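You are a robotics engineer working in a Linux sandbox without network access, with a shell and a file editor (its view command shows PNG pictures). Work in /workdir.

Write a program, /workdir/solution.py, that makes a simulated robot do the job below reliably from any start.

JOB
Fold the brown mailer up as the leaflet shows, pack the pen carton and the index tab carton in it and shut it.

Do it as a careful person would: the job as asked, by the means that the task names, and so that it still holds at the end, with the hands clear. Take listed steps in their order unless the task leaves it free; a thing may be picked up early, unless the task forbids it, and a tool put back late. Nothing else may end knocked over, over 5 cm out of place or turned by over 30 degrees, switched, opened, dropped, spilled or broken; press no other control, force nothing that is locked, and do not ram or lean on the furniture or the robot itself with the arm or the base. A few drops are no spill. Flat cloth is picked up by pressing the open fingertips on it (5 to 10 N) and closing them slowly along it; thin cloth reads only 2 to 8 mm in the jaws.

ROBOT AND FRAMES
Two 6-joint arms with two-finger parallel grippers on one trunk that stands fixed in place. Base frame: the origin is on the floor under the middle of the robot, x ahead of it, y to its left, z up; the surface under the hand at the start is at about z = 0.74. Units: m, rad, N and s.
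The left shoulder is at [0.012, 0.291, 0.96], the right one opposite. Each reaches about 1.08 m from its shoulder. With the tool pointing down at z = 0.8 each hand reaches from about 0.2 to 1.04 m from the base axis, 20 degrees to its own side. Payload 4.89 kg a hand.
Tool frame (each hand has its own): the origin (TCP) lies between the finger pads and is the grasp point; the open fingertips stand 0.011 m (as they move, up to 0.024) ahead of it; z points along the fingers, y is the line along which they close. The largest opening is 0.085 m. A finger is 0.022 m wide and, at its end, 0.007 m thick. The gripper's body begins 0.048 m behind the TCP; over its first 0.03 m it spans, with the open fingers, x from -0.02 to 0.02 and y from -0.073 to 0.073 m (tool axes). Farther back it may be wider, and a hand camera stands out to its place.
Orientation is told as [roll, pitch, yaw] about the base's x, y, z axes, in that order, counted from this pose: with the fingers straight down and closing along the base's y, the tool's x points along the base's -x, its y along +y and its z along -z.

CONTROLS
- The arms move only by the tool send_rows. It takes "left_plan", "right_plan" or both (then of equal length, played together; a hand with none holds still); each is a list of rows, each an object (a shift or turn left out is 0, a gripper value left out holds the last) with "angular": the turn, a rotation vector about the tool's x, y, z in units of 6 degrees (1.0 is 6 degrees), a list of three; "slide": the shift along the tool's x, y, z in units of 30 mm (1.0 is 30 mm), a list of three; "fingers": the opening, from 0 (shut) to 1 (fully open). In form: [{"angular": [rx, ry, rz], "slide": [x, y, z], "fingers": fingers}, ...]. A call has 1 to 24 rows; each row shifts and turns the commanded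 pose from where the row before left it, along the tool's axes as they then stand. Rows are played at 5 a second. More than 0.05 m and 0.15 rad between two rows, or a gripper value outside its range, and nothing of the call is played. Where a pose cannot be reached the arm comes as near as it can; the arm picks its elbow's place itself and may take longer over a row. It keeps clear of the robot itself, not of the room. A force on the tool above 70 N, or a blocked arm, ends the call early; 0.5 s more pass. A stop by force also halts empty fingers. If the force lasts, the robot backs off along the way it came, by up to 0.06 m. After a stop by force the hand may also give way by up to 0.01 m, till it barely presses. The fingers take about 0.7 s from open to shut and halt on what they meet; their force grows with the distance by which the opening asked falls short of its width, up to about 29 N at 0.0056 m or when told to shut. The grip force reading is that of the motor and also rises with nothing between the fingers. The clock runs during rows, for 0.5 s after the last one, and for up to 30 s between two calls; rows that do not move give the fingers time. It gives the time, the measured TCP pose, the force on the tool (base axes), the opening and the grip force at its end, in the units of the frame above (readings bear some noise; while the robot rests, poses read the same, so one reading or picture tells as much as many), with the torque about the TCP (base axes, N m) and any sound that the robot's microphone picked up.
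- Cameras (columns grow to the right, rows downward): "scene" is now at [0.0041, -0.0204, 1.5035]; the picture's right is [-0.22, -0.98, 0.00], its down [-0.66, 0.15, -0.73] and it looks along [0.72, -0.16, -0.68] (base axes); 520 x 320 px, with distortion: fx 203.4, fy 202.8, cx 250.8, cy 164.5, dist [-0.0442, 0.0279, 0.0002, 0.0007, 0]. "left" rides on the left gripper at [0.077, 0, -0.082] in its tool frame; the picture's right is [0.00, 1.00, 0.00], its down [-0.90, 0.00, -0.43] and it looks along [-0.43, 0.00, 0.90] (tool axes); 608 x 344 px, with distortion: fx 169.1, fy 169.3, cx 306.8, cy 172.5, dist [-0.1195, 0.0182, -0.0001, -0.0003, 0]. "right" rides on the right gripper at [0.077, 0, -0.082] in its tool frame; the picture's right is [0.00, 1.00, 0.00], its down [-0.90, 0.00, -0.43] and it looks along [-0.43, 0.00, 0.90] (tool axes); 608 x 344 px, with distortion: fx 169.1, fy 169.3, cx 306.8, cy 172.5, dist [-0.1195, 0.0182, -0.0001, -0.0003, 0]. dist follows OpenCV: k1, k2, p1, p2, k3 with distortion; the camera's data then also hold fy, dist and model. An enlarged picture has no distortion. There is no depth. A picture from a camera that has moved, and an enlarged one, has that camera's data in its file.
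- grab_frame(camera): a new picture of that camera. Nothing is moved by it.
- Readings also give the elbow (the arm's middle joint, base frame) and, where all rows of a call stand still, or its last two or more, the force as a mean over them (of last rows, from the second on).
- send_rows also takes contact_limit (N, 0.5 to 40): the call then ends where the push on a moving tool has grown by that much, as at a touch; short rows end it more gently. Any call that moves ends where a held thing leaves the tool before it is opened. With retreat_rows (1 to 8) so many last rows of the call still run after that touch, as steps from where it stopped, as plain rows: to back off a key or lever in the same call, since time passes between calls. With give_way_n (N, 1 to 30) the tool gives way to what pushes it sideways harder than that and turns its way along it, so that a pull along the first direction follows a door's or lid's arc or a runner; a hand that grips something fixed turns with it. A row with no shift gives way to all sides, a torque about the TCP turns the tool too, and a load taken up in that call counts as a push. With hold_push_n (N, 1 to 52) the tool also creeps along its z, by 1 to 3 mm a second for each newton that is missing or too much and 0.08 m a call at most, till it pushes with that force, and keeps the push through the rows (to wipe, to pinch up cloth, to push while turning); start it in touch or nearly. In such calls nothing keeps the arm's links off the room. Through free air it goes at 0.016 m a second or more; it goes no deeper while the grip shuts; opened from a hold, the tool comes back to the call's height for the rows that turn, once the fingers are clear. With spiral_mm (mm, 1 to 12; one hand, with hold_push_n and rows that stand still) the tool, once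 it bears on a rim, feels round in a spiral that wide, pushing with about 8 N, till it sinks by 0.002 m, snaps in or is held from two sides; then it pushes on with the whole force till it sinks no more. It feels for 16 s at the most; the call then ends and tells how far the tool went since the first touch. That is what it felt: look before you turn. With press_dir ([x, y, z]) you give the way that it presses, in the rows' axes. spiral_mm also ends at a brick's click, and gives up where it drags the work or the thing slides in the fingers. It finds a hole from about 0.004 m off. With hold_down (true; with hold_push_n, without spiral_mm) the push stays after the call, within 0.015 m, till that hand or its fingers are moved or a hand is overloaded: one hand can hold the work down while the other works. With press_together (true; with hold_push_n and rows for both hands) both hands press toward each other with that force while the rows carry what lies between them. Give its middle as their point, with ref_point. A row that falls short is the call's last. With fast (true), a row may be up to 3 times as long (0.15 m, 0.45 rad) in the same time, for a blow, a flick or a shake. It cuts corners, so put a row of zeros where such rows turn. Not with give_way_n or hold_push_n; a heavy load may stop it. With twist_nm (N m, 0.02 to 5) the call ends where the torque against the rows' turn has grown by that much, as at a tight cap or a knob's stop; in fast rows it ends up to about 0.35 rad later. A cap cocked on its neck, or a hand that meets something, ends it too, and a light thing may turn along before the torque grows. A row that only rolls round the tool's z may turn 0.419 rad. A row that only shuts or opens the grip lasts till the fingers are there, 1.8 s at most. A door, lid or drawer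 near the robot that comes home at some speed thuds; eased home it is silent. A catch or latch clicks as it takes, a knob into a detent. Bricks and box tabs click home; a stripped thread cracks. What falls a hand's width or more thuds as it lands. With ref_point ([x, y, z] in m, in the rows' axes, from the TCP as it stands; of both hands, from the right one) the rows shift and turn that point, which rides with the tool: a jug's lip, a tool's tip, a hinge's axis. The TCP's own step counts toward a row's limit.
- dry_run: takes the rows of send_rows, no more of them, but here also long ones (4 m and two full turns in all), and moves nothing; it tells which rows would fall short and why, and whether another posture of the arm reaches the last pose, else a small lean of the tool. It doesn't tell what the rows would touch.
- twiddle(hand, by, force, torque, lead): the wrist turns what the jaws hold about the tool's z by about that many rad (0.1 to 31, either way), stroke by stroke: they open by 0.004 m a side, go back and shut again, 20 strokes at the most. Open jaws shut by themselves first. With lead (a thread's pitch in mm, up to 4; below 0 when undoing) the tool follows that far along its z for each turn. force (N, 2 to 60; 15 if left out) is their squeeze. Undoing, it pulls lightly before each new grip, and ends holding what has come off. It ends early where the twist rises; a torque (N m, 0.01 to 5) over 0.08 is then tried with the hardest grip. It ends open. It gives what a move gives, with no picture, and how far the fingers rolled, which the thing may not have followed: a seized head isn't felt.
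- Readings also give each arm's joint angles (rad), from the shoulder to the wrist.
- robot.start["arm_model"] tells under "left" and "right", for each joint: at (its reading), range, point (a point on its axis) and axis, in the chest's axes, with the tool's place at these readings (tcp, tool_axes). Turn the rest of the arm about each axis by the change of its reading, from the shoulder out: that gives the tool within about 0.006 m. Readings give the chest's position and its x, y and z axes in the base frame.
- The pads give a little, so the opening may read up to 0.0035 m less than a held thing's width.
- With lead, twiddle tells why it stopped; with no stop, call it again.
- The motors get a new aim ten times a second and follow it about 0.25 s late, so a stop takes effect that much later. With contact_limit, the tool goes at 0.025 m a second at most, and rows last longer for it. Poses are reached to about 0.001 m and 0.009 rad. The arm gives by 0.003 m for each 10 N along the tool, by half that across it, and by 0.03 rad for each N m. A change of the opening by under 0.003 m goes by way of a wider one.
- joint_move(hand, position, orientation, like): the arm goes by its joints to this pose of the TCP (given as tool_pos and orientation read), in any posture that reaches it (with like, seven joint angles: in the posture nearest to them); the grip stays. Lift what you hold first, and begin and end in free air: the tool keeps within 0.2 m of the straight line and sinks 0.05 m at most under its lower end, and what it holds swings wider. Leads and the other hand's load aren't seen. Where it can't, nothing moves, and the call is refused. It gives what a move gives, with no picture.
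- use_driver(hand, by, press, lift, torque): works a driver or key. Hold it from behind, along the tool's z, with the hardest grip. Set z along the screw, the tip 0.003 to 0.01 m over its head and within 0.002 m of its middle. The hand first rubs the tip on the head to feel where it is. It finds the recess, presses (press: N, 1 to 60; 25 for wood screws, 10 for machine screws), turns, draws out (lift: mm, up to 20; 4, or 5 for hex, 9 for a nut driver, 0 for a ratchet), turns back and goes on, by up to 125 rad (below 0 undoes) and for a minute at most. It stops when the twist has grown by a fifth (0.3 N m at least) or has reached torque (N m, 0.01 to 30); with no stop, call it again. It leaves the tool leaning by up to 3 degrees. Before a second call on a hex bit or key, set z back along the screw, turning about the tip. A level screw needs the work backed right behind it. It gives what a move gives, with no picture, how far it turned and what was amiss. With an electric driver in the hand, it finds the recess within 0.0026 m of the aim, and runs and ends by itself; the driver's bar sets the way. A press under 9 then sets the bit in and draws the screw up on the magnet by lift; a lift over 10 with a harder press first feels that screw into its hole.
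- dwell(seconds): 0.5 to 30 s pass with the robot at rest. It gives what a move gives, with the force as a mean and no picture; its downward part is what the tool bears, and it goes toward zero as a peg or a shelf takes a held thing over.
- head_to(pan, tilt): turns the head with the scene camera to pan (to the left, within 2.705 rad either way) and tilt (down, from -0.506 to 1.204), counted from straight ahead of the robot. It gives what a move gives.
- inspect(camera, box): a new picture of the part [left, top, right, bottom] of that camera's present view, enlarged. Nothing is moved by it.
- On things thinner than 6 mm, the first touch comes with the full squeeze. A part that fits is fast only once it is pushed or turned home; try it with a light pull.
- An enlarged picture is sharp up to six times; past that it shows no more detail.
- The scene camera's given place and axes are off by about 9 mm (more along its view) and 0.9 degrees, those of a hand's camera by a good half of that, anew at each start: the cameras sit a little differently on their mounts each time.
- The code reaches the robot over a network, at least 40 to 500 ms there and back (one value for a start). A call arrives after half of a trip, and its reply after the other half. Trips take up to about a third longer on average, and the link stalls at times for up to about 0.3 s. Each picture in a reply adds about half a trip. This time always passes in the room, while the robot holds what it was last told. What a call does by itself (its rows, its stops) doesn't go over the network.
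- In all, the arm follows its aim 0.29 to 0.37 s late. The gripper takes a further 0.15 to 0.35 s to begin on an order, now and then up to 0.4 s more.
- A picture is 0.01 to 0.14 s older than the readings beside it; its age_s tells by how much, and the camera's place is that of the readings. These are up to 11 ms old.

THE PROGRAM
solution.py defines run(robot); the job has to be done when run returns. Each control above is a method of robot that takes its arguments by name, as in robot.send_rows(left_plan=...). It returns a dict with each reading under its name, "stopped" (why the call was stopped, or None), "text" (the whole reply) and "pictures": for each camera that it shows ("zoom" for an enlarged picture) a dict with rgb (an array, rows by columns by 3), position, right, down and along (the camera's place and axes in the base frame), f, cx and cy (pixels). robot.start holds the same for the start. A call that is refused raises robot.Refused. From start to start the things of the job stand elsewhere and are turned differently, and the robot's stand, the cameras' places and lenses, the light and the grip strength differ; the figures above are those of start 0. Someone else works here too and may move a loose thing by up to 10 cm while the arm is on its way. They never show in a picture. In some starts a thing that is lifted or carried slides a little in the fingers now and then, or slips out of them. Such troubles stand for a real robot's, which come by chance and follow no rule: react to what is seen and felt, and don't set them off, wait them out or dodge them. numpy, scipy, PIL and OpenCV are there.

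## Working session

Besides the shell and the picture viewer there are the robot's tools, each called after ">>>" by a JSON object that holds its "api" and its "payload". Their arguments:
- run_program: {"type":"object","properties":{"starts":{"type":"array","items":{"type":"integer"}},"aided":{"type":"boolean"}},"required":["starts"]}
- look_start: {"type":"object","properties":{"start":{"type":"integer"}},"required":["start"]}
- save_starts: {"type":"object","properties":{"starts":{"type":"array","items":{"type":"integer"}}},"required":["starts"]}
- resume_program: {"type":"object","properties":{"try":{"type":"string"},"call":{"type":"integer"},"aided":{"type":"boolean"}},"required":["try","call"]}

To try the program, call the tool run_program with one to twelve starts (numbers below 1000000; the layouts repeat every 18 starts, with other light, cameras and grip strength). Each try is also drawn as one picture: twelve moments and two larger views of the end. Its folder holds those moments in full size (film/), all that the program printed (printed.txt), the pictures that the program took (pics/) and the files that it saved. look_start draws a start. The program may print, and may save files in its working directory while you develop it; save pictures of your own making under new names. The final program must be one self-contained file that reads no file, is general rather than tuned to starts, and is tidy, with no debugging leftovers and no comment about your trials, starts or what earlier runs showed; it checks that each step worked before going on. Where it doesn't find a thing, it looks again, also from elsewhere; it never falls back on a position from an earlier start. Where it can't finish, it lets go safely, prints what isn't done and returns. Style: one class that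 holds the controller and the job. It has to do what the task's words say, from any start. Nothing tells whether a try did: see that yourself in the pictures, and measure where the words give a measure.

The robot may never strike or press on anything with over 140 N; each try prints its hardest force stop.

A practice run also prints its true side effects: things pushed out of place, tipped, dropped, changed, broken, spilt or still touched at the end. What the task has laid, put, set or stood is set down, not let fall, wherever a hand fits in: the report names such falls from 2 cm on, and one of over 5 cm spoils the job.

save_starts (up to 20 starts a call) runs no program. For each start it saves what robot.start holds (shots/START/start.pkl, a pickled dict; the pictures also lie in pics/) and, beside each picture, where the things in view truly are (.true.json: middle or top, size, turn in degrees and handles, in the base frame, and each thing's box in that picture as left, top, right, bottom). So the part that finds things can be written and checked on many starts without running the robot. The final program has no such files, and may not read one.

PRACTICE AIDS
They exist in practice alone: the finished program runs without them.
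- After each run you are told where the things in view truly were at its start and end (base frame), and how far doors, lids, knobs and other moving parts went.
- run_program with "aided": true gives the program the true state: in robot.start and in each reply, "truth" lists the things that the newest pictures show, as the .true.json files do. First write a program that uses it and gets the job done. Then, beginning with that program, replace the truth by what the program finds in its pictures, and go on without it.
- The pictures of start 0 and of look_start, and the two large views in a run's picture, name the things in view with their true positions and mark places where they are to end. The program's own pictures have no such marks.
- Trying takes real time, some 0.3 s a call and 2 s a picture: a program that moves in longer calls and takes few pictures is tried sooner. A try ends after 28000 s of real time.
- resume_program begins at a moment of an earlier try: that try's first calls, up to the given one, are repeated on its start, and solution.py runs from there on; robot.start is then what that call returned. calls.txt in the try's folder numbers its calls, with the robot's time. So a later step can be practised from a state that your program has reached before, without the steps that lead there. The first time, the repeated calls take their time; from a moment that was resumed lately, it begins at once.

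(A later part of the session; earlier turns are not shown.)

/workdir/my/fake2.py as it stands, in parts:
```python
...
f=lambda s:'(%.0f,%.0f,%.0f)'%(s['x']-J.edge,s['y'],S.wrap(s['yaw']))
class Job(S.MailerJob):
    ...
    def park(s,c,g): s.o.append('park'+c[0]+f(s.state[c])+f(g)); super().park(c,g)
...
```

```bash
cd /workdir; head -c 29000 src/d_job.py
```

```text
    # ------------------------------------------------------------------------ making room

    def room(self, *things):
        """The distance of each cell of the map from the clutter and from these things."""
        taken = [footprint(thing, self.state[thing]) for thing in things]
        return distances_to(np.any([self.clutter, *taken], axis=0))

    def station(self, step):
        inset, leeway, reach, yaw = STATIONS[step]
        x = self.edge + inset
        least_y = shoulder(LEFT)[1] - np.sqrt(reach ** 2 - (x - shoulder(LEFT)[0]) ** 2)
        return {"x": x, "y": max(self.right_end + leeway, least_y), "yaw": yaw}

    def next_shove(self, state):
        """The states through which to bring the flat mailer nearer to the table's edge.

        Also gives the fingertip's poses if that is a push on its rim, which turns it.
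        """
        goal = self.station("pinching")
        turn = wrap(goal["yaw"] - state["yaw"])
        shift = np.array([goal["x"] - state["x"], goal["y"] - state["y"], 0])
        if abs(turn) > 14:
            shift, push = self.best_push(state, turn, balance_point(goal) + [40, 0, 0])
            if not shift.any():
                return push
        elif abs(shift[0]) < 13 and -60 < shift[1] < 20:
            return [], None
        shift = shift * min(1, 120 / np.linalg.norm(shift))
        return [moved(state, share * shift) for share in np.linspace(0, 1, 5)], None

    def best_push(self, state, turn, target):
        """A push that turns the mailer safely, and the shift that the mailer needs before it."""
        room, choices = self.room(PENS, TABS), []
        places = table_grid(self.edge + np.array([110, 150, 190]), self.right_end + np.array([260, 320, 380]))
        for shift in [np.zeros(3), *(places.reshape(-1, 3) - balance_point(state))]:
            spare = 15 + 12 * shift.any()
            for contact, most in product(PUSH_SPOTS, (60, 30)):
                states, fingers = turning_push(moved(state, shift), contact, np.clip(turn, -most, most))
                tips = np.array([pose.tcp for pose in fingers])
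                leeway = min(*[reach_to_spare(RIGHT, shifted(pose, 60 * UP)) for pose in fingers[::2]],
                             tips[:, 0].min() - self.edge, on_map(room, tips).min() - 25,
                             *[balance_point(step)[0] - self.edge - 60 for step in states[2::2]])
                brushing = max(0, 10 - on_map(room, rims(MAILER, states[-1])[0]).min())
                cost = (50 * max(0, spare - leeway) + 25 * brushing - 4 * min(abs(turn), most)
                        + 80 * shift.any() + np.linalg.norm(shift) / 2
                        + np.linalg.norm(balance_point(states[-1]) - target))
                choices.append((cost, shift, (states, fingers)))
        return min(choices, key=lambda choice: choice[0])[1:]

    def clear_the_way(self):
        """Put the cartons aside where the mailer will pass over their places."""
        way = [self.state[MAILER]]
        while len(way) < 80 and (states := self.next_shove(way[-1])[0]):
            way += states
        way += [self.station(RIGHT) | {"yaw": yaw} for yaw in (-106, -95, -84)]
        swept = distances_to(np.any([footprint(MAILER, state) for state in way], axis=0)) < 12
        for carton in CARTON_SIZE:
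            if np.any(swept & footprint(carton, self.state[carton])):
                parked = any(self.park(carton, swept) for _ in range(4))
                self.check(parked, f"the {carton} is still in the way")

    def free_spot(self, carton, taken, turns):
        """The nearest place for a carton that is clear of taken cells and handy to reach."""
        other = TABS if carton == PENS else PENS
        taken = taken | footprint(other, self.state[other], 12) | (MAP_X < self.edge + 15)[:, None]
        spots = table_grid(MAP_X[::2], MAP_Y[MAP_Y > self.right_end + 490][::2]).reshape(-1, 3)
        cramped = np.maximum(0, 115 - on_map(self.room(), spots))
        far = np.maximum(0, np.linalg.norm((spots - shoulder(RIGHT))[:, :2], axis=1) - HANDY_REACH)
        cost = np.linalg.norm(spots - self.middle(carton), axis=1) + cramped ** 2 + far ** 2
        choices = []
        for turn in turns:
            yaw = self.state[carton]["yaw"] + turn
            rim = spots[:, None] + rims(carton, {"x": 0, "y": 0, "yaw": yaw})[0]
            near = np.maximum(0, 12 - on_map(distances_to(taken), rim)).sum(axis=1)
            best = np.argmin(cost + 5 * near)
            choices.append((cost[best] + 5 * near[best] + abs(turn) / 3, *spots[best, :2], yaw))
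        return dict(zip(("x", "y", "yaw"), min(choices)[1:]))

    def bring_to_edge(self):
        """Slide the flat mailer till its front wall overhangs, where a hand can pinch it."""
        for _ in range(20):
            self.locate(MAILER)
            states, fingers = self.next_shove(self.state[MAILER])
            if not states:
                return
            if fingers:
                self.move(RIGHT, *self.over(RIGHT, shifted(fingers[0], 12 * UP), 85),
                          *slowly(6, *fingers[:2]), *slowly(14, *fingers[2:]),
                          shifted(fingers[-1], 60 * UP))
                self.state[MAILER] = states[-1]
            else:
                self.drag(MAILER, balance_point(states[0]) + CARD * UP, states[-1])
        raise Setback("the mailer won't slide to the table's edge")

    def drag(self, thing, spot, goal):
        """Draw a thing toward a goal with a fingertip pressed on a spot; it slips a little."""
        shift = np.array([goal["x"], goal["y"], 0]) - self.middle(thing) * [1, 1, 0]
        heading = heading_of(spot - shoulder(RIGHT))
        for lean in (0, 12, 24, 36):
            start = tips_at(spot, leaning(heading, lean, heading), edge=np.sign(lean))
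            if reach_to_spare(RIGHT, shifted(start, 50 * UP)) > 15:
                break
        end = shifted(start, 1.2 * shift - 2.5 * UP)
        self.move(RIGHT, *self.over(RIGHT, shifted(start, 10 * UP), 85),
                  *slowly(5, shifted(start, -2.5 * UP)), *slowly(12, end), shifted(end, 60 * UP))
        self.state[thing] = moved(self.state[thing], 0.9 * shift)

    # ------------------------------------------------------------------------ the cartons

    def grasp_of(self, carton, across):
        """The best grasp of a carton's width, or `across` its length, and its leeway."""
        state, room = self.state[carton], self.room(*[MAILER] * ("back" in self.state[MAILER]))
        width = CARTON_SIZE[carton][not across]
        choices = []
        for roll in wrap(state["yaw"] + 90 * across + np.array([0, 180])):
            pose = tips_at(np.array([state["x"], state["y"], TABLE + GRASP_HEIGHT]),
                           leaning(0, 0, roll), width)._replace(gap=min(FULL_GAP, width + 18))
            body = pose.tcp + np.array([[0, 50, 0], [0, -50, 0], [75, 0, 0]]) @ pose.axes.T
            leeway = min(on_map(room, body).min() - 30, 155 - abs(roll), 25 - abs(roll - 25) / 20,
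                         reach_to_spare(RIGHT, shifted(pose, 80 * UP)) - 10)
            choices.append((pose, leeway))
        return max(choices, key=lambda choice: choice[1])

    def pick(self, carton, across):
        """Take a carton from the table in the right hand, without lifting it yet."""
        for _ in range(10):
            grasp, leeway = self.grasp_of(carton, across)
            if leeway < 0:
                self.locate(carton)
                goal = self.free_spot(carton, footprint(MAILER, self.state[MAILER]), [0])
                self.drag(carton, self.middle(carton) + UP * CARTON_HEIGHT / 2, goal)
                self.locate(carton)
                continue
            self.move(RIGHT, *self.over(RIGHT, shifted(grasp, 45 * UP), 90))
            if self.locate(carton) > 12:
                continue
            grasp, _ = self.grasp_of(carton, across)
            self.move(RIGHT, shifted(grasp, 18 * UP))
            if self.move(RIGHT, *slowly(5, grasp), wary=True, contact_limit=8):
                if abs(self.grip(RIGHT, 0) - CARTON_SIZE[carton][not across]) < 5:
                    return
                self.grip(RIGHT, grasp.gap)
            self.move(RIGHT, shifted(grasp, 45 * UP))
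            self.locate(carton)
        raise Setback(f"the {carton} can't be picked up")

    def park(self, carton, taken):
        self.pick(carton, across=False)
        held, goal = self.aim[RIGHT], self.free_spot(carton, taken, range(-90, 90, 30))
        roll = lean_and_roll(held.axes)[2] + goal["yaw"] - self.state[carton]["yaw"]
        down = Pose(np.array([goal["x"], goal["y"], held.tcp[2] + 0.5]),
                    leaning(0, 0, 25 + wrap(roll - 25, 180)), 0)
        way = self.over(RIGHT, shifted(down, 10 * UP), held.tcp[2] - TABLE + 30)
        if self.move(RIGHT, *slowly(30, *way), wary=True):
            self.move(RIGHT, *slowly(4, down), wary=True, contact_limit=5)
            self.state[carton] = goal
        self.grip(RIGHT, CARTON_SIZE[carton][1] + 18)
        self.move(RIGHT, self.drawn_back(RIGHT, 60))
        self.locate(carton)
        return np.linalg.norm((self.middle(carton) - down.tcp)[:2]) < 20

    def pack(self, carton):
        """Lay the pen carton along the back wall, or the index tab carton in front of it."""
        across = carton == TABS
        if across:
            down = self.tips((0, -21, CARD + GRASP_HEIGHT), -UP, FRONT, CARTON_SIZE[TABS][0])
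        else:
            # Only when leaning forward does the gripper fit between the front wall and the lid.
            down = self.tips((0, 16, 21), (0, sin(14), -cos(14)), (1, 0, 0), CARTON_SIZE[PENS][1])
        down = down._replace(gap=0)
        above = shifted(down, -80 * down.axes[:, 2])
        beside = shifted(above, self.direction(-240, 0, 0))
        self.move(RIGHT, *self.over(RIGHT, beside._replace(gap=FULL_GAP, axes=self.aim[RIGHT].axes), 120))
        self.locate(carton)
        self.pick(carton, across)
        lifted = self.drawn_back(RIGHT, 80)
        carried = self.move(RIGHT, *slowly(30, lifted, beside, above), wary=True)
        self.check(carried, f"the {carton} was lost")
        self.look(MAILER, LID_DOUBT)
        self.move(RIGHT, *slowly(10, down), wary=True, contact_limit=6)
        self.grip(RIGHT, CARTON_SIZE[carton][not across] + 5)
        self.move(RIGHT, *slowly(15, self.drawn_back(RIGHT, 90)))
        if carton == PENS:
            self.look(MAILER, LID_DOUBT)
            self.push_pens_back()
        x, y, _ = self.spot(0, -21 if across else 29, 0)
        self.state[carton] = {"x": x, "y": y, "z": CARD, "yaw": self.state[MAILER]["yaw"]}
        self.look(MAILER, LID_DOUBT)
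        self.look(carton)

    def push_pens_back(self):
        def finger(y, z):
            return self.tips((0, y, z), -UP, FRONT, edge=-1)

        self.move(RIGHT, finger(-20, 90), *slowly(25, finger(-20, 9)),
                  *slowly(5, finger(7, 9), finger(-3, 9)), finger(-20, 100)._replace(gap=0))

    # ------------------------------------------------------------------------ poses at the mailer

    def direction(self, *local):
        return turned(UP * self.state[MAILER]["yaw"]) @ local

    def spot(self, *local):
        return self.middle(MAILER) - UP * CARD / 2 + self.direction(*local)

    def tips(self, point, along, camera, gap=0, **which):
        """A pose given in the mailer's frame: see `tips_at` and `tool_axes`."""
        axes = tool_axes(self.direction(*along), self.direction(*camera))
        return tips_at(self.spot(*point), axes, gap, **which)

    def tips_on(self, name, point, along, camera, gap=0, folds=None, **which):
        """A pose given in a panel's frame, as it would lie with some other folds."""
        origin, axes = frames(MAILER, self.state[MAILER] | (folds or {}))[name]
        return tips_at(origin + axes @ point, axes @ tool_axes(along, camera), gap, **which)

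    def from_side(self, side, x, y, z, tilt=45, lean=0, gap=0, **which):
        """A pose of a hand that tilts in from its side and leans back from the front."""
        along = (-side * sin(tilt) * cos(lean), sin(lean), -cos(tilt) * cos(lean))
        return self.tips((side * x, y, z), along, FRONT, gap, **which)

    def carry(self, side, goal):
        """Slide the mailer over the table with the hand that holds it."""
        held, start = self.aim[side], self.spot(0, 0, 0)
        shift = np.array([goal["x"], goal["y"], TABLE]) - start
        turn = wrap(goal["yaw"] - self.state[MAILER]["yaw"])
        count = int(max(abs(turn) / 6, np.linalg.norm(shift) / 20)) + 1
        way = []
        for share in np.arange(1, count + 1) / count:
            swing = turned(UP * turn * share)
            way.append(Pose(start + share * shift + swing @ (held.tcp - start), swing @ held.axes, 0))
        self.move(side, *way)
        self.state[MAILER] |= goal

    # ------------------------------------------------------------------------ front and back wall

    def pinch(self, fold=0, gap=0, back=0):
        """The pose of the left hand that has the front wall, at a fold, between its jaws."""
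        return self.tips_on("front", (-40, -26, 0), (sin(36), cos(36), 0), (1, 0, 0), gap,
                            {"front": fold}, back=back)

    def take_front_wall(self):
        for _ in range(3):
            self.move(LEFT, self.pinch(gap=36, back=60))
            if self.locate(MAILER, LID_DOUBT if "back" in self.state[MAILER] else None) > 15:
                continue
            self.move(LEFT, *slowly(20, self.pinch(gap=36, back=1)))
            self.move(LEFT, self.pinch(gap=36))
            if 1.5 < self.grip(LEFT, 0) < 5:
                self.move(LEFT, self.pinch())
                return
            self.grip(LEFT, 36)
        raise Setback("the front wall can't be pinched")

    def raise_back_wall(self):
        """Tip the flat mailer up, slip a finger under its far end, and fold that end over."""
        def finger(x, y, z, tilt=56, lean=0):
            along = (-sin(tilt), -cos(tilt) * sin(lean), -cos(tilt) * cos(lean))
            return self.tips((x, y, z), along, (-1, 0, 0), edge=1)

        def behind(fold, style):
            x, out, off, tilt, lean = (np.interp(style, *table) for table in [
                ([70, 110], [60, 40]), ([70, 110], [184, 50]), ([0, 60, 70], [11, 10, 8]),
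                ([50, 80, 110], [56, 30, 20]), ([50, 80, 110, 135], [0, 30, 15, 0])])
            return finger(x, 54 + out * cos(fold) + off * sin(fold),
                          1.5 + out * sin(fold) - off * cos(fold), tilt, lean)

        def holder(y, z):
            return self.tips((-20, y, z), (0, sin(58), -cos(58)), FRONT, FULL_GAP, edge=1)

        ready = self.pinch(gap=36, back=60)
        self.move_both({LEFT: [shifted(ready, [-30, 50, 200])],
                        RIGHT: self.over(RIGHT, finger(160, 238, 130), 100)})
        self.take_front_wall()
        self.carry(LEFT, self.station(RIGHT))
        self.look(MAILER)
        self.move_both({LEFT: [shifted(self.pinch(-8), 14 * UP)],
                        RIGHT: [finger(110, 238, 110), finger(100, 238, 23)]})
        self.move(RIGHT, *slowly(20, finger(60, 238, 22)))
        self.move(LEFT, *[shifted(self.pinch(-fold), (2 * fold - 2) * UP) for fold in (6, 4, 2)])
        self.grip(LEFT, 36)
        self.move(LEFT, self.pinch(gap=36, back=55))
        self.state[MAILER] |= {"back": 6, "lid": 2}
        self.look(MAILER, {"back": 4, "lid": 4}, span=0)
        self.move(LEFT, shifted(self.aim[LEFT], 60 * UP), holder(-60, 50), holder(-20, 10),
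                  *slowly(4, holder(-20, -5)))
        self.check(self.force(LEFT) > 6, "the left hand doesn't bear on the base")
        self.move(RIGHT, *slowly(25, *[behind(fold, fold) for fold in np.linspace(12, 144, 25)]))
        self.wait(8)
        self.move(RIGHT, *slowly(25, *[behind(fold, 110) for fold in (120, 105, 95)]))
        let_go, pressing = self.aim[RIGHT], self.aim[LEFT]
        self.move(RIGHT, shifted(let_go, self.direction(0, 45, 5)),
                  shifted(let_go, self.direction(140, 60, 40)))
        self.move_both({LEFT: [shifted(pressing, 20 * UP),
                               shifted(pressing, self.direction(-40, -130, 40))],
                        RIGHT: [self.from_side(RIGHT, 190, 90, 70)]})
        self.state[MAILER] |= {"back": 80, "lid": 0}
        self.locate(MAILER, {"back": 12, "lid": 5})
        self.check(65 < self.state[MAILER]["back"] < 100, "the back wall doesn't stand")

    def raise_front_wall(self):
        """Crease the front wall, and keep holding it upright."""
        self.take_front_wall()
        way = [self.pinch(fold) for fold in range(10, 121, 5)]
        way = [pose for pose in way if reach_to_spare(LEFT, pose) > 10]
        self.move(LEFT, *way)
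        self.wait(4)
        self.move(LEFT, *way[:15:-1], self.pinch(87))
        self.state[MAILER]["front"] = 87
        self.check(self.measured(LEFT).gap > 1.5, "the front wall has slipped from the jaws")
        self.look(MAILER, LID_DOUBT | {"front": 3}, span=0)

    # ------------------------------------------------------------------------ the side walls

    def fold_ear(self, side, wall):
        lean, way = self.state[MAILER][wall], 1 if wall == "back" else -1

        def finger(fold, radius=30, off=0):
            off += 1.5 + 4.6 * sin(fold) + 11 * abs(cos(fold))
            inward = radius * sin(fold) - off * cos(fold)
            return self.from_side(side, 90 + radius * cos(fold) + off * sin(fold),
                                  way * (53.9 + 17 * cos(lean) - inward * sin(lean)),
                                  1.5 + 17 * sin(lean) + inward * cos(lean),
                                  lean=min(6, fold / 15) * (wall == "back"))

        self.move(side, finger(0, 75, 8), finger(0, 36, 8),
                  *[finger(fold) for fold in np.linspace(0, 157, 12)])
        self.wait(2)
        self.move(side, *[finger(fold) for fold in (135, 115, 95, 75)],
                  self.from_side(side, 170, way * 15, 30))
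        self.state[MAILER][side, wall + " ear"] = 83

    def roll_side_wall(self, side):
        """Raise the side flap and roll it over the ears, with its two halves between the jaws."""
        def inner_pad(x, z, tilt, y=0, lean=0, gap=44):
            return self.from_side(side, x, y, z, tilt, lean, gap, pad=side)

        def under(x, z):
            return self.tips((side * x, -25, z), (-side * sin(52), 0, -cos(52)), UP, edge=1)

        def rising(fold):
            return inner_pad(93 + 112 * cos(fold) + 9 * sin(fold),
                             1.5 + 112 * sin(fold) - 9 * cos(fold),
                             np.interp(fold, [20, 90], [54, 35]), np.interp(fold, [30, 70], [-25, 0]),
                             gap=np.interp(fold, [30, 60], [0, 44]))

        def tipping(fold):
            radius = np.interp(fold, [0, 90], [48, 31])
            return inner_pad(91 - radius * sin(fold) + 8 * cos(fold),
                             64 + radius * cos(fold) + 1.5 * sin(fold),
                             np.interp(fold, [0, 90], [35, 25]))

        self.move(side, under(236, 30), under(236, -6), *slowly(15, under(210, -6), under(203, 15)))
        self.move(side, *[rising(fold) for fold in range(30, 91, 10)])
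        self.move(side, *slowly(10, *[tipping(fold) for fold in range(15, 91, 15)]))
        self.move(side, *slowly(7, inner_pad(58, 55, 20), inner_pad(57, 45, 15), inner_pad(56, 35, 8),
                                inner_pad(56, 26, 4), inner_pad(67.5, 28, 0, 28, 40)))

    def clamp(self, side, z, gap):
        """The pose of a hand astride a side wall."""
        return self.from_side(side, WALL_X, 28, z, 0, 40, gap)

    def press_side_wall_home(self, side):
        """Squeeze the double wall and bear on its top till both its tabs click into the base."""
        self.clicks = 0
        self.move(side, *[self.clamp(side, 22, 9)] * 5)
        self.move(side, *slowly(2, self.clamp(side, 15, 9)))
        self.grip(side, 0)
        for z in range(-1, -40, -4):
            self.move(side, *slowly(2, self.clamp(side, z, 0)))
            if self.clicks >= 2 or self.force(side) > 55:
                break
        top = self.measured(side).tcp[2] - self.aim[side].tcp[2]
        self.move(side, *slowly(6, shifted(self.aim[side], (top + 0.5) * UP)))
        return self.clicks >= 2

    def fold_side(self, side):
        for wall in ("back", "front"):
            self.fold_ear(side, wall)
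        self.look(MAILER, LID_DOUBT, span=0)
        self.roll_side_wall(side)
        self.check(self.press_side_wall_home(side), f"the {NAME[side]} wall hasn't clicked home")
        self.state[MAILER] |= locked_side(side)

    def let_go(self, side):
        """Open a hand that holds a wall and take it to where it watches from its side."""
        self.grip(side, 34)
        self.move(side, self.drawn_back(side, 80), self.from_side(side, 200, 0, 130))

    def fold_sides(self):
        """Each side is turned to the table's edge, so that a finger gets under its flap."""
        self.fold_side(RIGHT)
        self.let_go(LEFT)
        self.carry(RIGHT, self.station(LEFT))
        self.look(MAILER, LID_DOUBT | {"front": 3})
        self.fold_side(LEFT)
        self.let_go(LEFT)
        self.carry(RIGHT, self.station("packing"))
        self.let_go(RIGHT)
        self.locate(MAILER, LID_DOUBT)

    def pack_cartons(self):
        self.move_both({LEFT: [ASIDE], RIGHT: [self.tips((0, -30, 110), -UP, FRONT, FULL_GAP)]})
        self.pack(PENS)
        self.pack(TABS)

    # ------------------------------------------------------------------------ the lid

    def at_wing(self, side, out, ahead, gap=0, up=55):
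        """A pose with the front pad `ahead` of the lid, and `out` beyond a wing's hinge."""
        return self.tips_on("lid", (side * (82.5 + out), up, ahead - gap / 2),
                            (-side * sin(50), -cos(50), 0), (0, 1, 0), gap, edge=1)

    def crease_wing(self, side):
        """Sweep a wing forward and squeeze it flat on the lid; the hand then holds the lid."""
        self.move(side, self.at_wing(side, 75, -30), self.at_wing(side, 34, -30),
                  *slowly(15, *[self.at_wing(side, *sweep(fold, 34)) for fold in range(0, 106, 15)]))
        self.move(side, self.at_wing(side, 32, 20), *[self.at_wing(side, 34, 29, 44)] * 3)
        self.move(side, *slowly(8, self.at_wing(side, -20, 29, 44)))
        for out, ahead, gap in (-28, 22, 30), (-34, 12, 14), (-36, 1.5, 0):
            self.move(side, *slowly(4, self.at_wing(side, out, ahead, gap)) * 3)
        self.check(5 < self.measured(side).gap < 11, f"the {NAME[side]} wing isn't folded")
        self.state[MAILER][side, "wing"] = 172

    def release_wing(self, side):
        self.move(side, *slowly(3, self.at_wing(side, -30, 38, 56)) * 2)
        self.move(side, *slowly(15, self.at_wing(side, 30, 38, 56)), self.at_wing(side, 60, 38, 56))
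        self.state[MAILER][side, "wing"] = 98

    def square_wing(self, side):
        """Set a wing upright on the lid, so that it passes between the wall and the cartons."""
        def astride(back, gap):
            return self.tips_on("lid", (side * 82.8, 58, 38), (0, -sin(35), -cos(35)), FRONT,
                                gap, back=back)

        self.move(side, shifted(astride(70, 44), self.direction(side * 70, 0, 0)), astride(50, 44),
                  *slowly(15, astride(0, 44)))
        self.grip(side, 5)
        self.grip(side, 44)
        self.move(side, astride(70, 44))
        self.state[MAILER][side, "wing"] = 91

    def crease_tuck(self):
        def finger(out, ahead, x=45):
            return self.tips_on("lid", (-x, 104.7 + out, ahead), (sin(48), -cos(48), 0),
                                (1, 0, 0), edge=-1)

        self.move(LEFT, self.at_wing(LEFT, 60, -10, up=110), finger(50, -30, 140), finger(30, -30),
                  *slowly(15, *[finger(*sweep(fold, 36)) for fold in range(0, 136, 15)]))
        self.wait(2)
        self.move(LEFT, *[finger(*sweep(fold, 36)) for fold in (110, 80, 50)], finger(70, 20),
                  finger(70, 60, 160))
        self.state[MAILER]["tuck"] = 70

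    def hold_down(self):
        def on_wall(z):
            return self.tips((-89, -10, WALL_HEIGHT + z), (sin(15), 0, -cos(15)), (-1, 0, 0), 50,
                             edge=-1)

        self.move(LEFT, shifted(on_wall(50), self.direction(-40, -60, 0)), on_wall(8),
                  *slowly(4, on_wall(-5.5)))
        self.check(self.force(LEFT) > 7, "the left hand doesn't bear on the wall")

    def fold_lid(self):
        watching = self.from_side(RIGHT, 200, 0, 130)
        self.move(RIGHT, *self.over(RIGHT, watching, 130))
        self.move(LEFT, self.from_side(LEFT, 200, 0, 130))
        self.locate(MAILER, LID_DOUBT)
        self.move(LEFT, shifted(self.clamp(LEFT, 90, 34), self.direction(0, -45, 0)),
                  *slowly(20, self.clamp(LEFT, 36, 34)))
        self.check(7 < self.grip(LEFT, 0) < 12, "the left wall isn't in the jaws")
        self.carry(LEFT, self.station("closing"))
        self.move(RIGHT, self.from_side(RIGHT, 200, 0, 130))
        self.look(MAILER, LID_DOUBT)
        self.crease_wing(RIGHT)
        self.let_go(LEFT)
        self.look(MAILER, LID_DOUBT, span=0)
        self.crease_wing(LEFT)
        self.release_wing(LEFT)
        self.crease_tuck()
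        self.square_wing(LEFT)
        self.look(MAILER, LID_DOUBT | {"tuck": 15}, span=0)
        self.hold_down()
        self.release_wing(RIGHT)
        self.look(MAILER, LID_DOUBT | {"tuck": 5}, span=0)
        self.square_wing(RIGHT)

    def shut_lid(self):
        """Lead the lid down with its corner between the jaws, which bends the tuck flap in."""
        gap, lean, tilt = 38, 10, 42
        along = np.array([-sin(tilt), sin(lean) * cos(tilt), -cos(lean) * cos(tilt)])
        closing = np.array([0, cos(lean), sin(lean)])

        def on_lid(slope, out, off=0):
            wall = np.interp(slope, [84, 150], [self.state[MAILER]["back"], 88])
            point = np.array([0, 53.9 + 60.8 * cos(wall) + out * cos(slope) + (1.5 + off) * sin(slope),
                              1.5 + 60.8 * sin(wall) + out * sin(slope) - (1.5 + off) * cos(slope)])
            return self.tips(point - closing * gap / 2, along, np.cross(closing, along), gap,
                             edge=-1)

        def on_corner(slope):
            tuck = np.interp(slope, [84, 110, 150, 160], [120, 106, 104, 101])
            short = gap * sin(slope + tuck - lean) / -sin(tuck)
            return on_lid(slope, 104.7 + 1.5 * sin(tuck / 2) / cos(tuck / 2) - short)

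        start = shifted(on_corner(80), 60 * UP)
        self.move(RIGHT, shifted(start, self.direction(150, -60, 0)), start, *slowly(12, on_corner(80)))
        self.move(RIGHT, *slowly(10, *[on_corner(slope) for slope in np.linspace(84, 160, 11)]))
        self.move(RIGHT, *slowly(6, *[on_lid(slope, 91) for slope in (165, 172, 176, 180, 184)]))
        self.move(RIGHT, on_lid(170, 88, 60), self.from_side(RIGHT, 200, 0, 130, gap=FULL_GAP))
        self.move(LEFT, self.drawn_back(LEFT, 60), self.from_side(LEFT, 200, 0, 130, gap=FULL_GAP))
        self.state[MAILER] |= {"back": 90, "lid": 90, "tuck": 90}
        self.wait(3)
        self.locate(MAILER, {"lid": 10, "tuck": 10})
        self.check(self.state[MAILER]["lid"] > 85, "the lid doesn't stay down")

    # ------------------------------------------------------------------------ the whole job

    def make_room(self):
        self.move(LEFT, ASIDE)
        self.clear_the_way()
        self.bring_to_edge()

    def steps(self):
        return [("finding the things", self.survey),
                ("bringing the mailer to the table's edge", self.make_room),
                ("folding the back wall", self.raise_back_wall),
                ("folding the front wall", self.raise_front_wall),
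                ("folding the side walls", self.fold_sides),
                ("packing the cartons", self.pack_cartons),
                ("folding the lid's flaps", self.fold_lid),
                ("shutting the lid", self.shut_lid)]

    def run(self):
        steps = self.steps()
        try:
            while steps:
                steps[0][1]()
                steps.pop(0)
        except (Setback, self.robot.Refused) as trouble:
            print(f"Stopped: {trouble}. Not done: {', '.join(name for name, _ in steps)}.")


def run(robot):
    MailerJob(robot).run()
```

```bash
cd /workdir; tail -c +29001 src/d_job.py; cat src/z_dev.py; cat my/build.py; cat my/fake2.py; cat my/sub.py
```

```text
# DEV ------------------------------------------------------------------------------------
import builtins, pickle, base64, zlib, sys, traceback, time
_log = open('log.txt', 'w')
def log(*a): builtins.print(*a, file=_log, flush=True)
TN = {'front': 'front wall', 'back': 'back wall', 'lid': 'lid', 'tuck': 'tuck flap'}
for _s in NAME:
    for _k, _n in (('front ear',) * 2, ('back ear',) * 2, ('wing', 'lid wing'), ('outer', 'outer wall'), ('top', 'wall top'), ('inner', 'inner wall')):
        TN[_s, _k] = NAME[_s] + ' ' + _n
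class Spy:
    def __init__(s, r):
        s.r = r; s.n = CALL0; s.Refused = r.Refused; s.T = {}; s.now = {}; s.start = dict(r.start); s.note(r.start)
        if 'scene' not in s.start.get('pictures', {}): s.start['pictures'] = s.grab_frame(camera='scene')['pictures']
    def note(s, r):
        for t in r.get('truth', []): s.T[t['name']] = s.now[t['name']] = t
        return r
    def __getattr__(s, k):
        def f(**kw):
            s.n += 1
            if k == 'send_rows': s.now = {}
            return s.note(getattr(s.r, k)(**kw))
        return f
def where():
    fs = [f for f in traceback.extract_stack()[:-2] if f.name not in ('move', 'move_both', 'grip', 'look', 'locate', 'recognise', 'send', 'f', '<genexpr>')]
    return '%s:%d' % (fs[-1].name, fs[-1].lineno)
_fit = fit; FITS = []
def fit(*a):
    r = _fit(*a); FITS.append(r); return r
class Dev(MailerJob):
    shown = {}
    def true_state(s, thing):
        N = s.robot.now
        if thing != MAILER:
            t = N.get(thing)
            return t and {'x': t['centre'][0] * 1e3, 'y': t['centre'][1] * 1e3, 'z': t['centre'][2] * 1e3 - 749, 'yaw': t['yaw'], 'tilt': t['tilt']}
        m = N.get('brown mailer')
        if not m: return None
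        A = [0j]; B = [complex(*m['centre'][:2])]
        for k, p in (('back wall', 53.9j), ('front wall', -53.9j), ('left outer wall', -93.1), ('right outer wall', 93.1)):
            if 'brown mailer ' + k in N: A.append(p); B.append(complex(*N['brown mailer ' + k]['pivot'][:2]))
        A = np.array(A); B = np.array(B) * 1e3
        yaw = np.angle(((B - B.mean()) * (A - A.mean()).conj()).sum() + 3500 * np.exp(1j * np.radians(m['yaw'])))
        o = B.mean() - np.exp(1j * yaw) * A.mean()
        return {'x': o.real, 'y': o.imag, 'yaw': np.degrees(yaw), 'tilt': m['tilt']} | {k: s.robot.T['brown mailer ' + n]['now'] for k, n in TN.items() if 'brown mailer ' + n in s.robot.T}
    def changes(s):
        o = []
        for k, t in s.robot.T.items():
            if 'now' in t and k.startswith('brown') and abs(t['now'] - s.shown.get(k, 0)) > 1.5:
                s.shown[k] = t['now']; o.append(''.join(w[0] for w in k.split()[2:]) + '=%.0f' % t['now'])
        return ' '.join(o)
    def send(s, rows, **k):
        super().send(rows, **k); n = s.robot.n; w = where(); o = []
        for h in NAME:
            if h in rows or s.force(h) > 4:
                o.append('%s e%s F%.0f w%.1f' % (NAME[h][0].upper(), ','.join('%.1f' % v for v in s.measured(h).tcp - s.aim[h].tcp), s.force(h), s.measured(h).gap))
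        if w.split(':')[0] in SNAP:
            for c in SNAP[w.split(':')[0]]:
                if c == 'zoom':
                    u = project(s.overview, s.middle(MAILER) + 60 * UP); s.robot.inspect(camera='scene', box=[int(v) for v in (u[0] - 50, u[1] - 31, u[0] + 50, u[1] + 31)])
                else: s.robot.grab_frame(camera=NAME[list(rows)[0] * c] if c in NAME else c)
        log('[%d %.0fs]' % (n, s.reply['time_s']), w, *o, s.changes(), *[l for l in s.reply['text'].split('\n') if l.startswith('heard')], (s.reply['stopped'] or '')[:70])
    def recognise(s, thing, views, folds=None, span=130):
        FITS.clear(); g = s.state[thing]; ok = super().recognise(thing, views, folds, span)
        pickle.dump(dict(thing=thing, guess=g, folds=folds, span=span, truth=s.true_state(thing), mounts=s.mounts, tint=s.card_tint, where=where(), n=s.robot.n, state=s.state), open('look%03d.pkl' % s.robot.n, 'wb'))
        s.report(thing, folds, ok); return ok
    def report(s, thing, folds=None, ok=True):
        st = s.state[thing]; t = s.true_state(thing)
        log('  SEE[%d]' % s.robot.n, where(), thing[:3], 'ok' if ok else 'NO', *['%d/%d' % (len(f.matched), len(f.expected)) for f in FITS], '(%.0f,%.0f,%.0f)' % (st['x'], st['y'], st['yaw']),
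            'err %.1f %.1f %.1f' % (st['x'] - t['x'], st['y'] - t['y'], wrap(st['yaw'] - t['yaw'], 360 if thing == MAILER else 180)) + (' tilt%d' % t['tilt'] if t['tilt'] else '') if t else '',
            *['%s=%.0f%s' % (k if isinstance(k, str) else k[1], st.get(k, 0), '(%.0f)' % t[k] if t and k in t else '') for k in folds or ()], '|', s.changes())
    KEEP = ('aim', 'card_tint', 'mounts', 'state', 'edge', 'clutter')
    def mark(s, name):
        d = {k: getattr(s, k) for k in s.KEEP}; d['aim'] = {h: tuple(p) for h, p in s.aim.items()}; d['n'] = s.robot.n
        pickle.dump(d, open('mark_%s.pkl' % name, 'wb')); log('MARK', name, 'call', s.robot.n, 'real %.0f' % (time.time() - T0))
    def steps(s):
        S = super().steps(); names = [f.__name__ for _, f in S]
        if RESUME:
            d = pickle.loads(zlib.decompress(base64.b64decode(RESUME[1])))
            for k in s.KEEP: setattr(s, k, d[k])
            s.aim = {h: Pose(*p) for h, p in s.aim.items()}
        def w(f):
            def g():
                s.mark(f.__name__)
                try: f()
                except Exception: log(traceback.format_exc()[-500:]); s.views(s.middle(MAILER) + 50 * UP, 300); log(s.changes()); raise
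                if f.__name__ == 'survey': s.report(MAILER); log('edge', s.edge)
                if f.__name__ == LAST: s.mark((names + ['end'])[names.index(LAST) + 1])
            return g
        return [(n, w(f)) for n, f in S[names.index(RESUME[0]) if RESUME else 0:names.index(LAST) + 1 if LAST else None]]
def run(robot):
    global T0; T0 = time.time()
    Dev(Spy(robot)).run(); log('END real %.0f' % (time.time() - T0))
"""build.py [final] [last=step] [from=rundir:step] [snap=fn:cam,cam;fn:...]"""
import sys,glob,base64,zlib,pickle
A=dict(a.split('=',1) if '=' in a else (a,1) for a in sys.argv[1:])
s=''.join(open(f).read() for f in sorted(glob.glob('/workdir/src/[a-y]_*.py')))
if 'final' not in A:
    res=None; n=0
    if 'from' in A:
        d,st=A['from'].split(':'); raw=open(glob.glob(f'/workdir/runs/{d}*/mark_{st}.pkl')[0] if '_' not in d else f'/workdir/runs/{d}/mark_{st}.pkl','rb').read(); n=pickle.loads(raw)['n']; res=(st,base64.b64encode(zlib.compress(raw)).decode()); print('resume at call',n)
    snap={p.split(':')[0]:[{'own':1,'other':-1}.get(c,c) for c in p.split(':')[1].split(',')] for p in A.get('snap','').split(';') if p}
    s+='\nRESUME=%r\nCALL0=%d\nLAST=%r\nSNAP=%r\n'%(res,n,A.get('last'),snap)+open('/workdir/src/z_dev.py').read()
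    if 'extra' in A: s+=open(A['extra']).read()
open('/workdir/solution.py','w').write(s)
import sys,os,pickle,glob,json,cv2,numpy as np,traceback
sys.path[:0]=['/workdir','/workdir/my']; os.makedirs('/tmp/fk',exist_ok=True); os.chdir('/tmp/fk')
from fake import chain,dense,gpts,Rot,R0
import solution as S
def loadpic(f):
    c=json.load(open(f[:-4]+'.json')); c['rgb']=cv2.imread(f)[:,:,::-1].copy(); return c
class Fake:
    class Refused(Exception): pass
    def __init__(s,n):
        st=pickle.load(open(f'/workdir/shots/{n}/start.pkl','rb'))
        s.S={h:[np.array(st[h+'_tool_pos']),Rot.from_euler('xyz',st[h+'_orientation']).as_matrix()@R0,st[h+'_gripper_width']] for h in('left','right')}
        d=[d for d in sorted(glob.glob(f'/workdir/runs/*_start{n}')) if d[14:17]>='035' and os.path.exists(d+'/pics/004_zoom.png')][0]
        s.t=0; s.start=s.rep(); s.start['pictures']=st['pictures']; s.P=sorted(glob.glob(d+'/pics/*.png'))[3:12]; s.k=0; s.seen=set()
    def rep(s):
        r={'stopped':None,'text':'heard: click, click','time_s':s.t}
        for h,(p,R,g) in s.S.items(): r.update({h+'_tool_pos':p.copy(),h+'_orientation':Rot.from_matrix(R@R0.T).as_euler('xyz'),h+'_force':[0,0,0],h+'_gripper_width':g})
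        return r
    def send_rows(s,left_plan=None,right_plan=None,**kw):
        P={h:v for h,v in(('left',left_plan),('right',right_plan)) if v}; Q={h:[chain(h,*s.S[h][:2])[0]] for h in P}; dm=9; low={h:9 for h in P}; E=(J.edge or 0)/1e3; hit=9
        for i in range(len(list(P.values())[0])):
            for h in P:
                r=P[h][i]; p,R,g=s.S[h]; sl=np.array(r['slide'])*.03; an=np.radians(6)*np.array(r['angular'])
                if np.linalg.norm(sl)>.05 or np.linalg.norm(an)>.15: print('ROW TOO LONG')
                s.S[h]=[p+R@sl,R@Rot.from_rotvec(an).as_matrix(),r['fingers']*.085]; Q[h].append(chain(h,*s.S[h][:2])[0])
                G=s.S[h][0]+gpts(s.S[h][2])@s.S[h][1].T; low[h]=min(low[h],np.maximum(G[:,2]-.74,E-G[:,0]).min())
            A,B=[dense(chain(h,*s.S[h][:2])[1]) for h in('left','right')]; dm=min(dm,np.linalg.norm(A[:,None]-B,axis=2).min()); s.t+=.2
        s.t+=.7
        for h in P:
            q=np.array(Q[h]); w=[]
            if q[1:,6].min()<.015: w.append('slack %.3f'%q[:,6].min())
            if np.sin(q[:,4]).min()<.42: w.append('sing %.2f'%np.sin(q[:,4]).min())
            if abs(q[:,5]).max()>2.95 or abs(np.diff(q[:,5])).max()>2: w.append('q6')
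            if q[:,3].max()>4.68: w.append('q4 %.2f'%q[:,3].max())
            if q[:,1].max()>1.9: w.append('q2')
            if q[:,2].max()>2.6: w.append('q3 %.2f'%q[:,2].max())
            if low[h]<.003 and S.where()[:4] not in 'bring drag press carry let_ pick park pack rais': w.append('table %.1f'%(low[h]*1e3))
            if dm<float(os.environ.get("DM",.14)): w.append('arms %.3f'%dm)
            if w: print('  ',S.where(),h,*w)
        return s.rep()
    def grab_frame(s,camera,box=None):
        r=s.rep(); r['pictures']={'zoom' if box else camera:loadpic(s.P[s.k%9])}; s.k+=1; return r
    inspect=grab_frame
    def dwell(s,seconds): s.t+=seconds; return s.rep()
f=lambda s:'(%.0f,%.0f,%.0f)'%(s['x']-J.edge,s['y'],S.wrap(s['yaw']))
class Job(S.MailerJob):
    def look(s,thing,folds=None,span=130,**k): return True
    def check(s,c,m): pass
    def grip(s,side,gap):
        super().grip(side,gap); w=S.where(); fr=sys._getframe(1).f_locals
        return S.CARTON_SIZE[fr['carton']][not fr['across']] if 'across' in fr else 3
    def drag(s,t,p,g): super().drag(t,p,g); s.o.append('drag'+t[0]+f(s.state[t]))
    def park(s,c,g): s.o.append('park'+c[0]+f(s.state[c])+f(g)); super().park(c,g)
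    def next_shove(s,st):
        r=super().next_shove(st)
        if r[1] and sys._getframe(1).f_code.co_name=='bring_to_edge': s.o.append('push'+f(r[0][-1]))
        return r
if os.path.exists('/workdir/my/fakex.py'): exec(open('/workdir/my/fakex.py').read())
for n in sys.argv[1:]:
    F=Fake(n); J=Job(F); J.o=[]; print('start',n); J.run(); print('  edge',J.edge,J.right_end,'t %.0f'%F.t,*J.o)
def sub(f,*pairs):
    import glob
    f=glob.glob(f'/workdir/src/{f}_*.py')[0]; s=open(f).read()
    for a,b in zip(pairs[::2],pairs[1::2]):
        assert s.count(a)==1,(s.count(a),a); s=s.replace(a,b)
    open(f,'w').write(s)
def redo(f,name,text):
    """replace the def of that name"""
    import glob,re
    f=glob.glob(f'/workdir/src/{f}_*.py')[0]; s=open(f).read()
    m=re.search(r'^( *)def %s\('%name,s,re.M); ind=len(m.group(1))
    e=re.compile(r'\n+(?=^ {0,%d}\S)|\n*\Z'%ind,re.M).search(s,m.end())
    s=s[:m.start()]+text.strip('\n')+s[e.start():] if text.strip() else s[:m.start()]+s[e.end():]
    open(f,'w').write(s)
```

```bash
cd /workdir; cat my/fakex.py; python - <<'E'
s=open('my/fake2.py').read()
s=s.replace("def park(s,c,g): s.o.append('park'+c[0]+f(s.state[c])+f(g)); super().park(c,g)","def park(s,c,g):\n        a=f(s.state[c]); r=super().park(c,g); s.o.append('park'+c[0]+a+f(s.state[c])); return r")
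open('my/fake2.py','w').write(s)
s=open('src/z_dev.py').read()
s=s.replace("'edge', 'clutter')","'edge', 'clutter', 'right_end')")
open('src/z_dev.py','w').write(s)
E
python my/build.py; time python my/fake2.py 0 1 2 4 7 8 13 14
```

```text
IM=[]
_fs=Job.free_spot
def fs(s,c,taken,turns):
    g=_fs(s,c,taken,turns); im=np.full(taken.shape+(3,),230,np.uint8); im[S.MAP_X<s.edge]=180; im[taken]=(150,200,220); im[S.footprint(S.MAILER,s.state[S.MAILER])]=(90,140,180); im[s.clutter]=0
    for k,col in((S.PENS,(255,0,0)),(S.TABS,(0,120,255))): im[S.footprint(k,s.state[k])]=col
    im[S.footprint(c,g)]=(0,200,0); im=im[::-1,::-1][:,40:].copy(); cv2.putText(im,n,(5,170),0,.6,(0,0,255),2); IM.append(im)
    L=IM+[im*0]*(-len(IM)%7); cv2.imwrite('/workdir/my/a.png',np.vstack([np.hstack(L[i:i+7]) for i in range(0,len(L),7)])); return g
Job.free_spot=fs
start 0
  edge 639.5 -595 t 382 dragm(161,-351,74) push(184,-395,44) dragm(149,-373,44) push(146,-423,14) dragm(124,-334,14) push(53,-399,-46) dragm(108,-373,-46) push(27,-354,-97) dragm(23,-314,-97) dragi(212,-76,-12)
start 1
  edge 589.5 -695 t 360 parki(68,-249,-41)(70,-60,-41) push(104,-352,-81) push(104,-361,-97) dragm(30,-387,-97) dragp(288,-157,-63)
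start 2
   pack:885 right arms 0.135
  edge 589.5 -600 t 350 push(234,-304,-122) dragm(126,-312,-122) push(86,-321,-97) dragm(28,-316,-97) dragi(206,19,46)
start 4
   raise_back_wall:979 right slack 0.007
   crease_tuck:1155 left slack 0.007
  edge 690.5 -700 t 348 parkp(134,-59,44)(120,-35,-16) push(73,-389,-97) dragm(27,-319,-97) dragi(160,-80,79)
start 7
  edge 588.5 -630 t 350 parkp(133,-102,-52)(142,-95,-22) push(106,-435,-97) dragm(32,-356,-97) dragi(257,-82,4)
start 8
   raise_front_wall:1013 left slack 0.011
   raise_front_wall:1015 left slack 0.011
  edge 590.0 -645 t 357 parkp(131,-125,-80)(140,-70,-20) push(54,-421,-120) dragm(65,-366,-120) push(69,-354,-97) dragm(27,-359,-97)
start 13
  edge 590.5 -600 t 339 dragm(159,-315,-38) push(65,-300,-97) dragm(26,-314,-97) dragi(207,19,-45)
start 14
   raise_back_wall:979 right slack 0.012
   crease_tuck:1155 left slack 0.008
  edge 688.0 -650 t 346 dragm(107,-364,-62) push(53,-344,-97) dragm(25,-316,-97) dragp(138,-43,-79) dragi(182,-131,-87)
real	1m14.356s
user	1m9.085s
sys	0m6.823s
```

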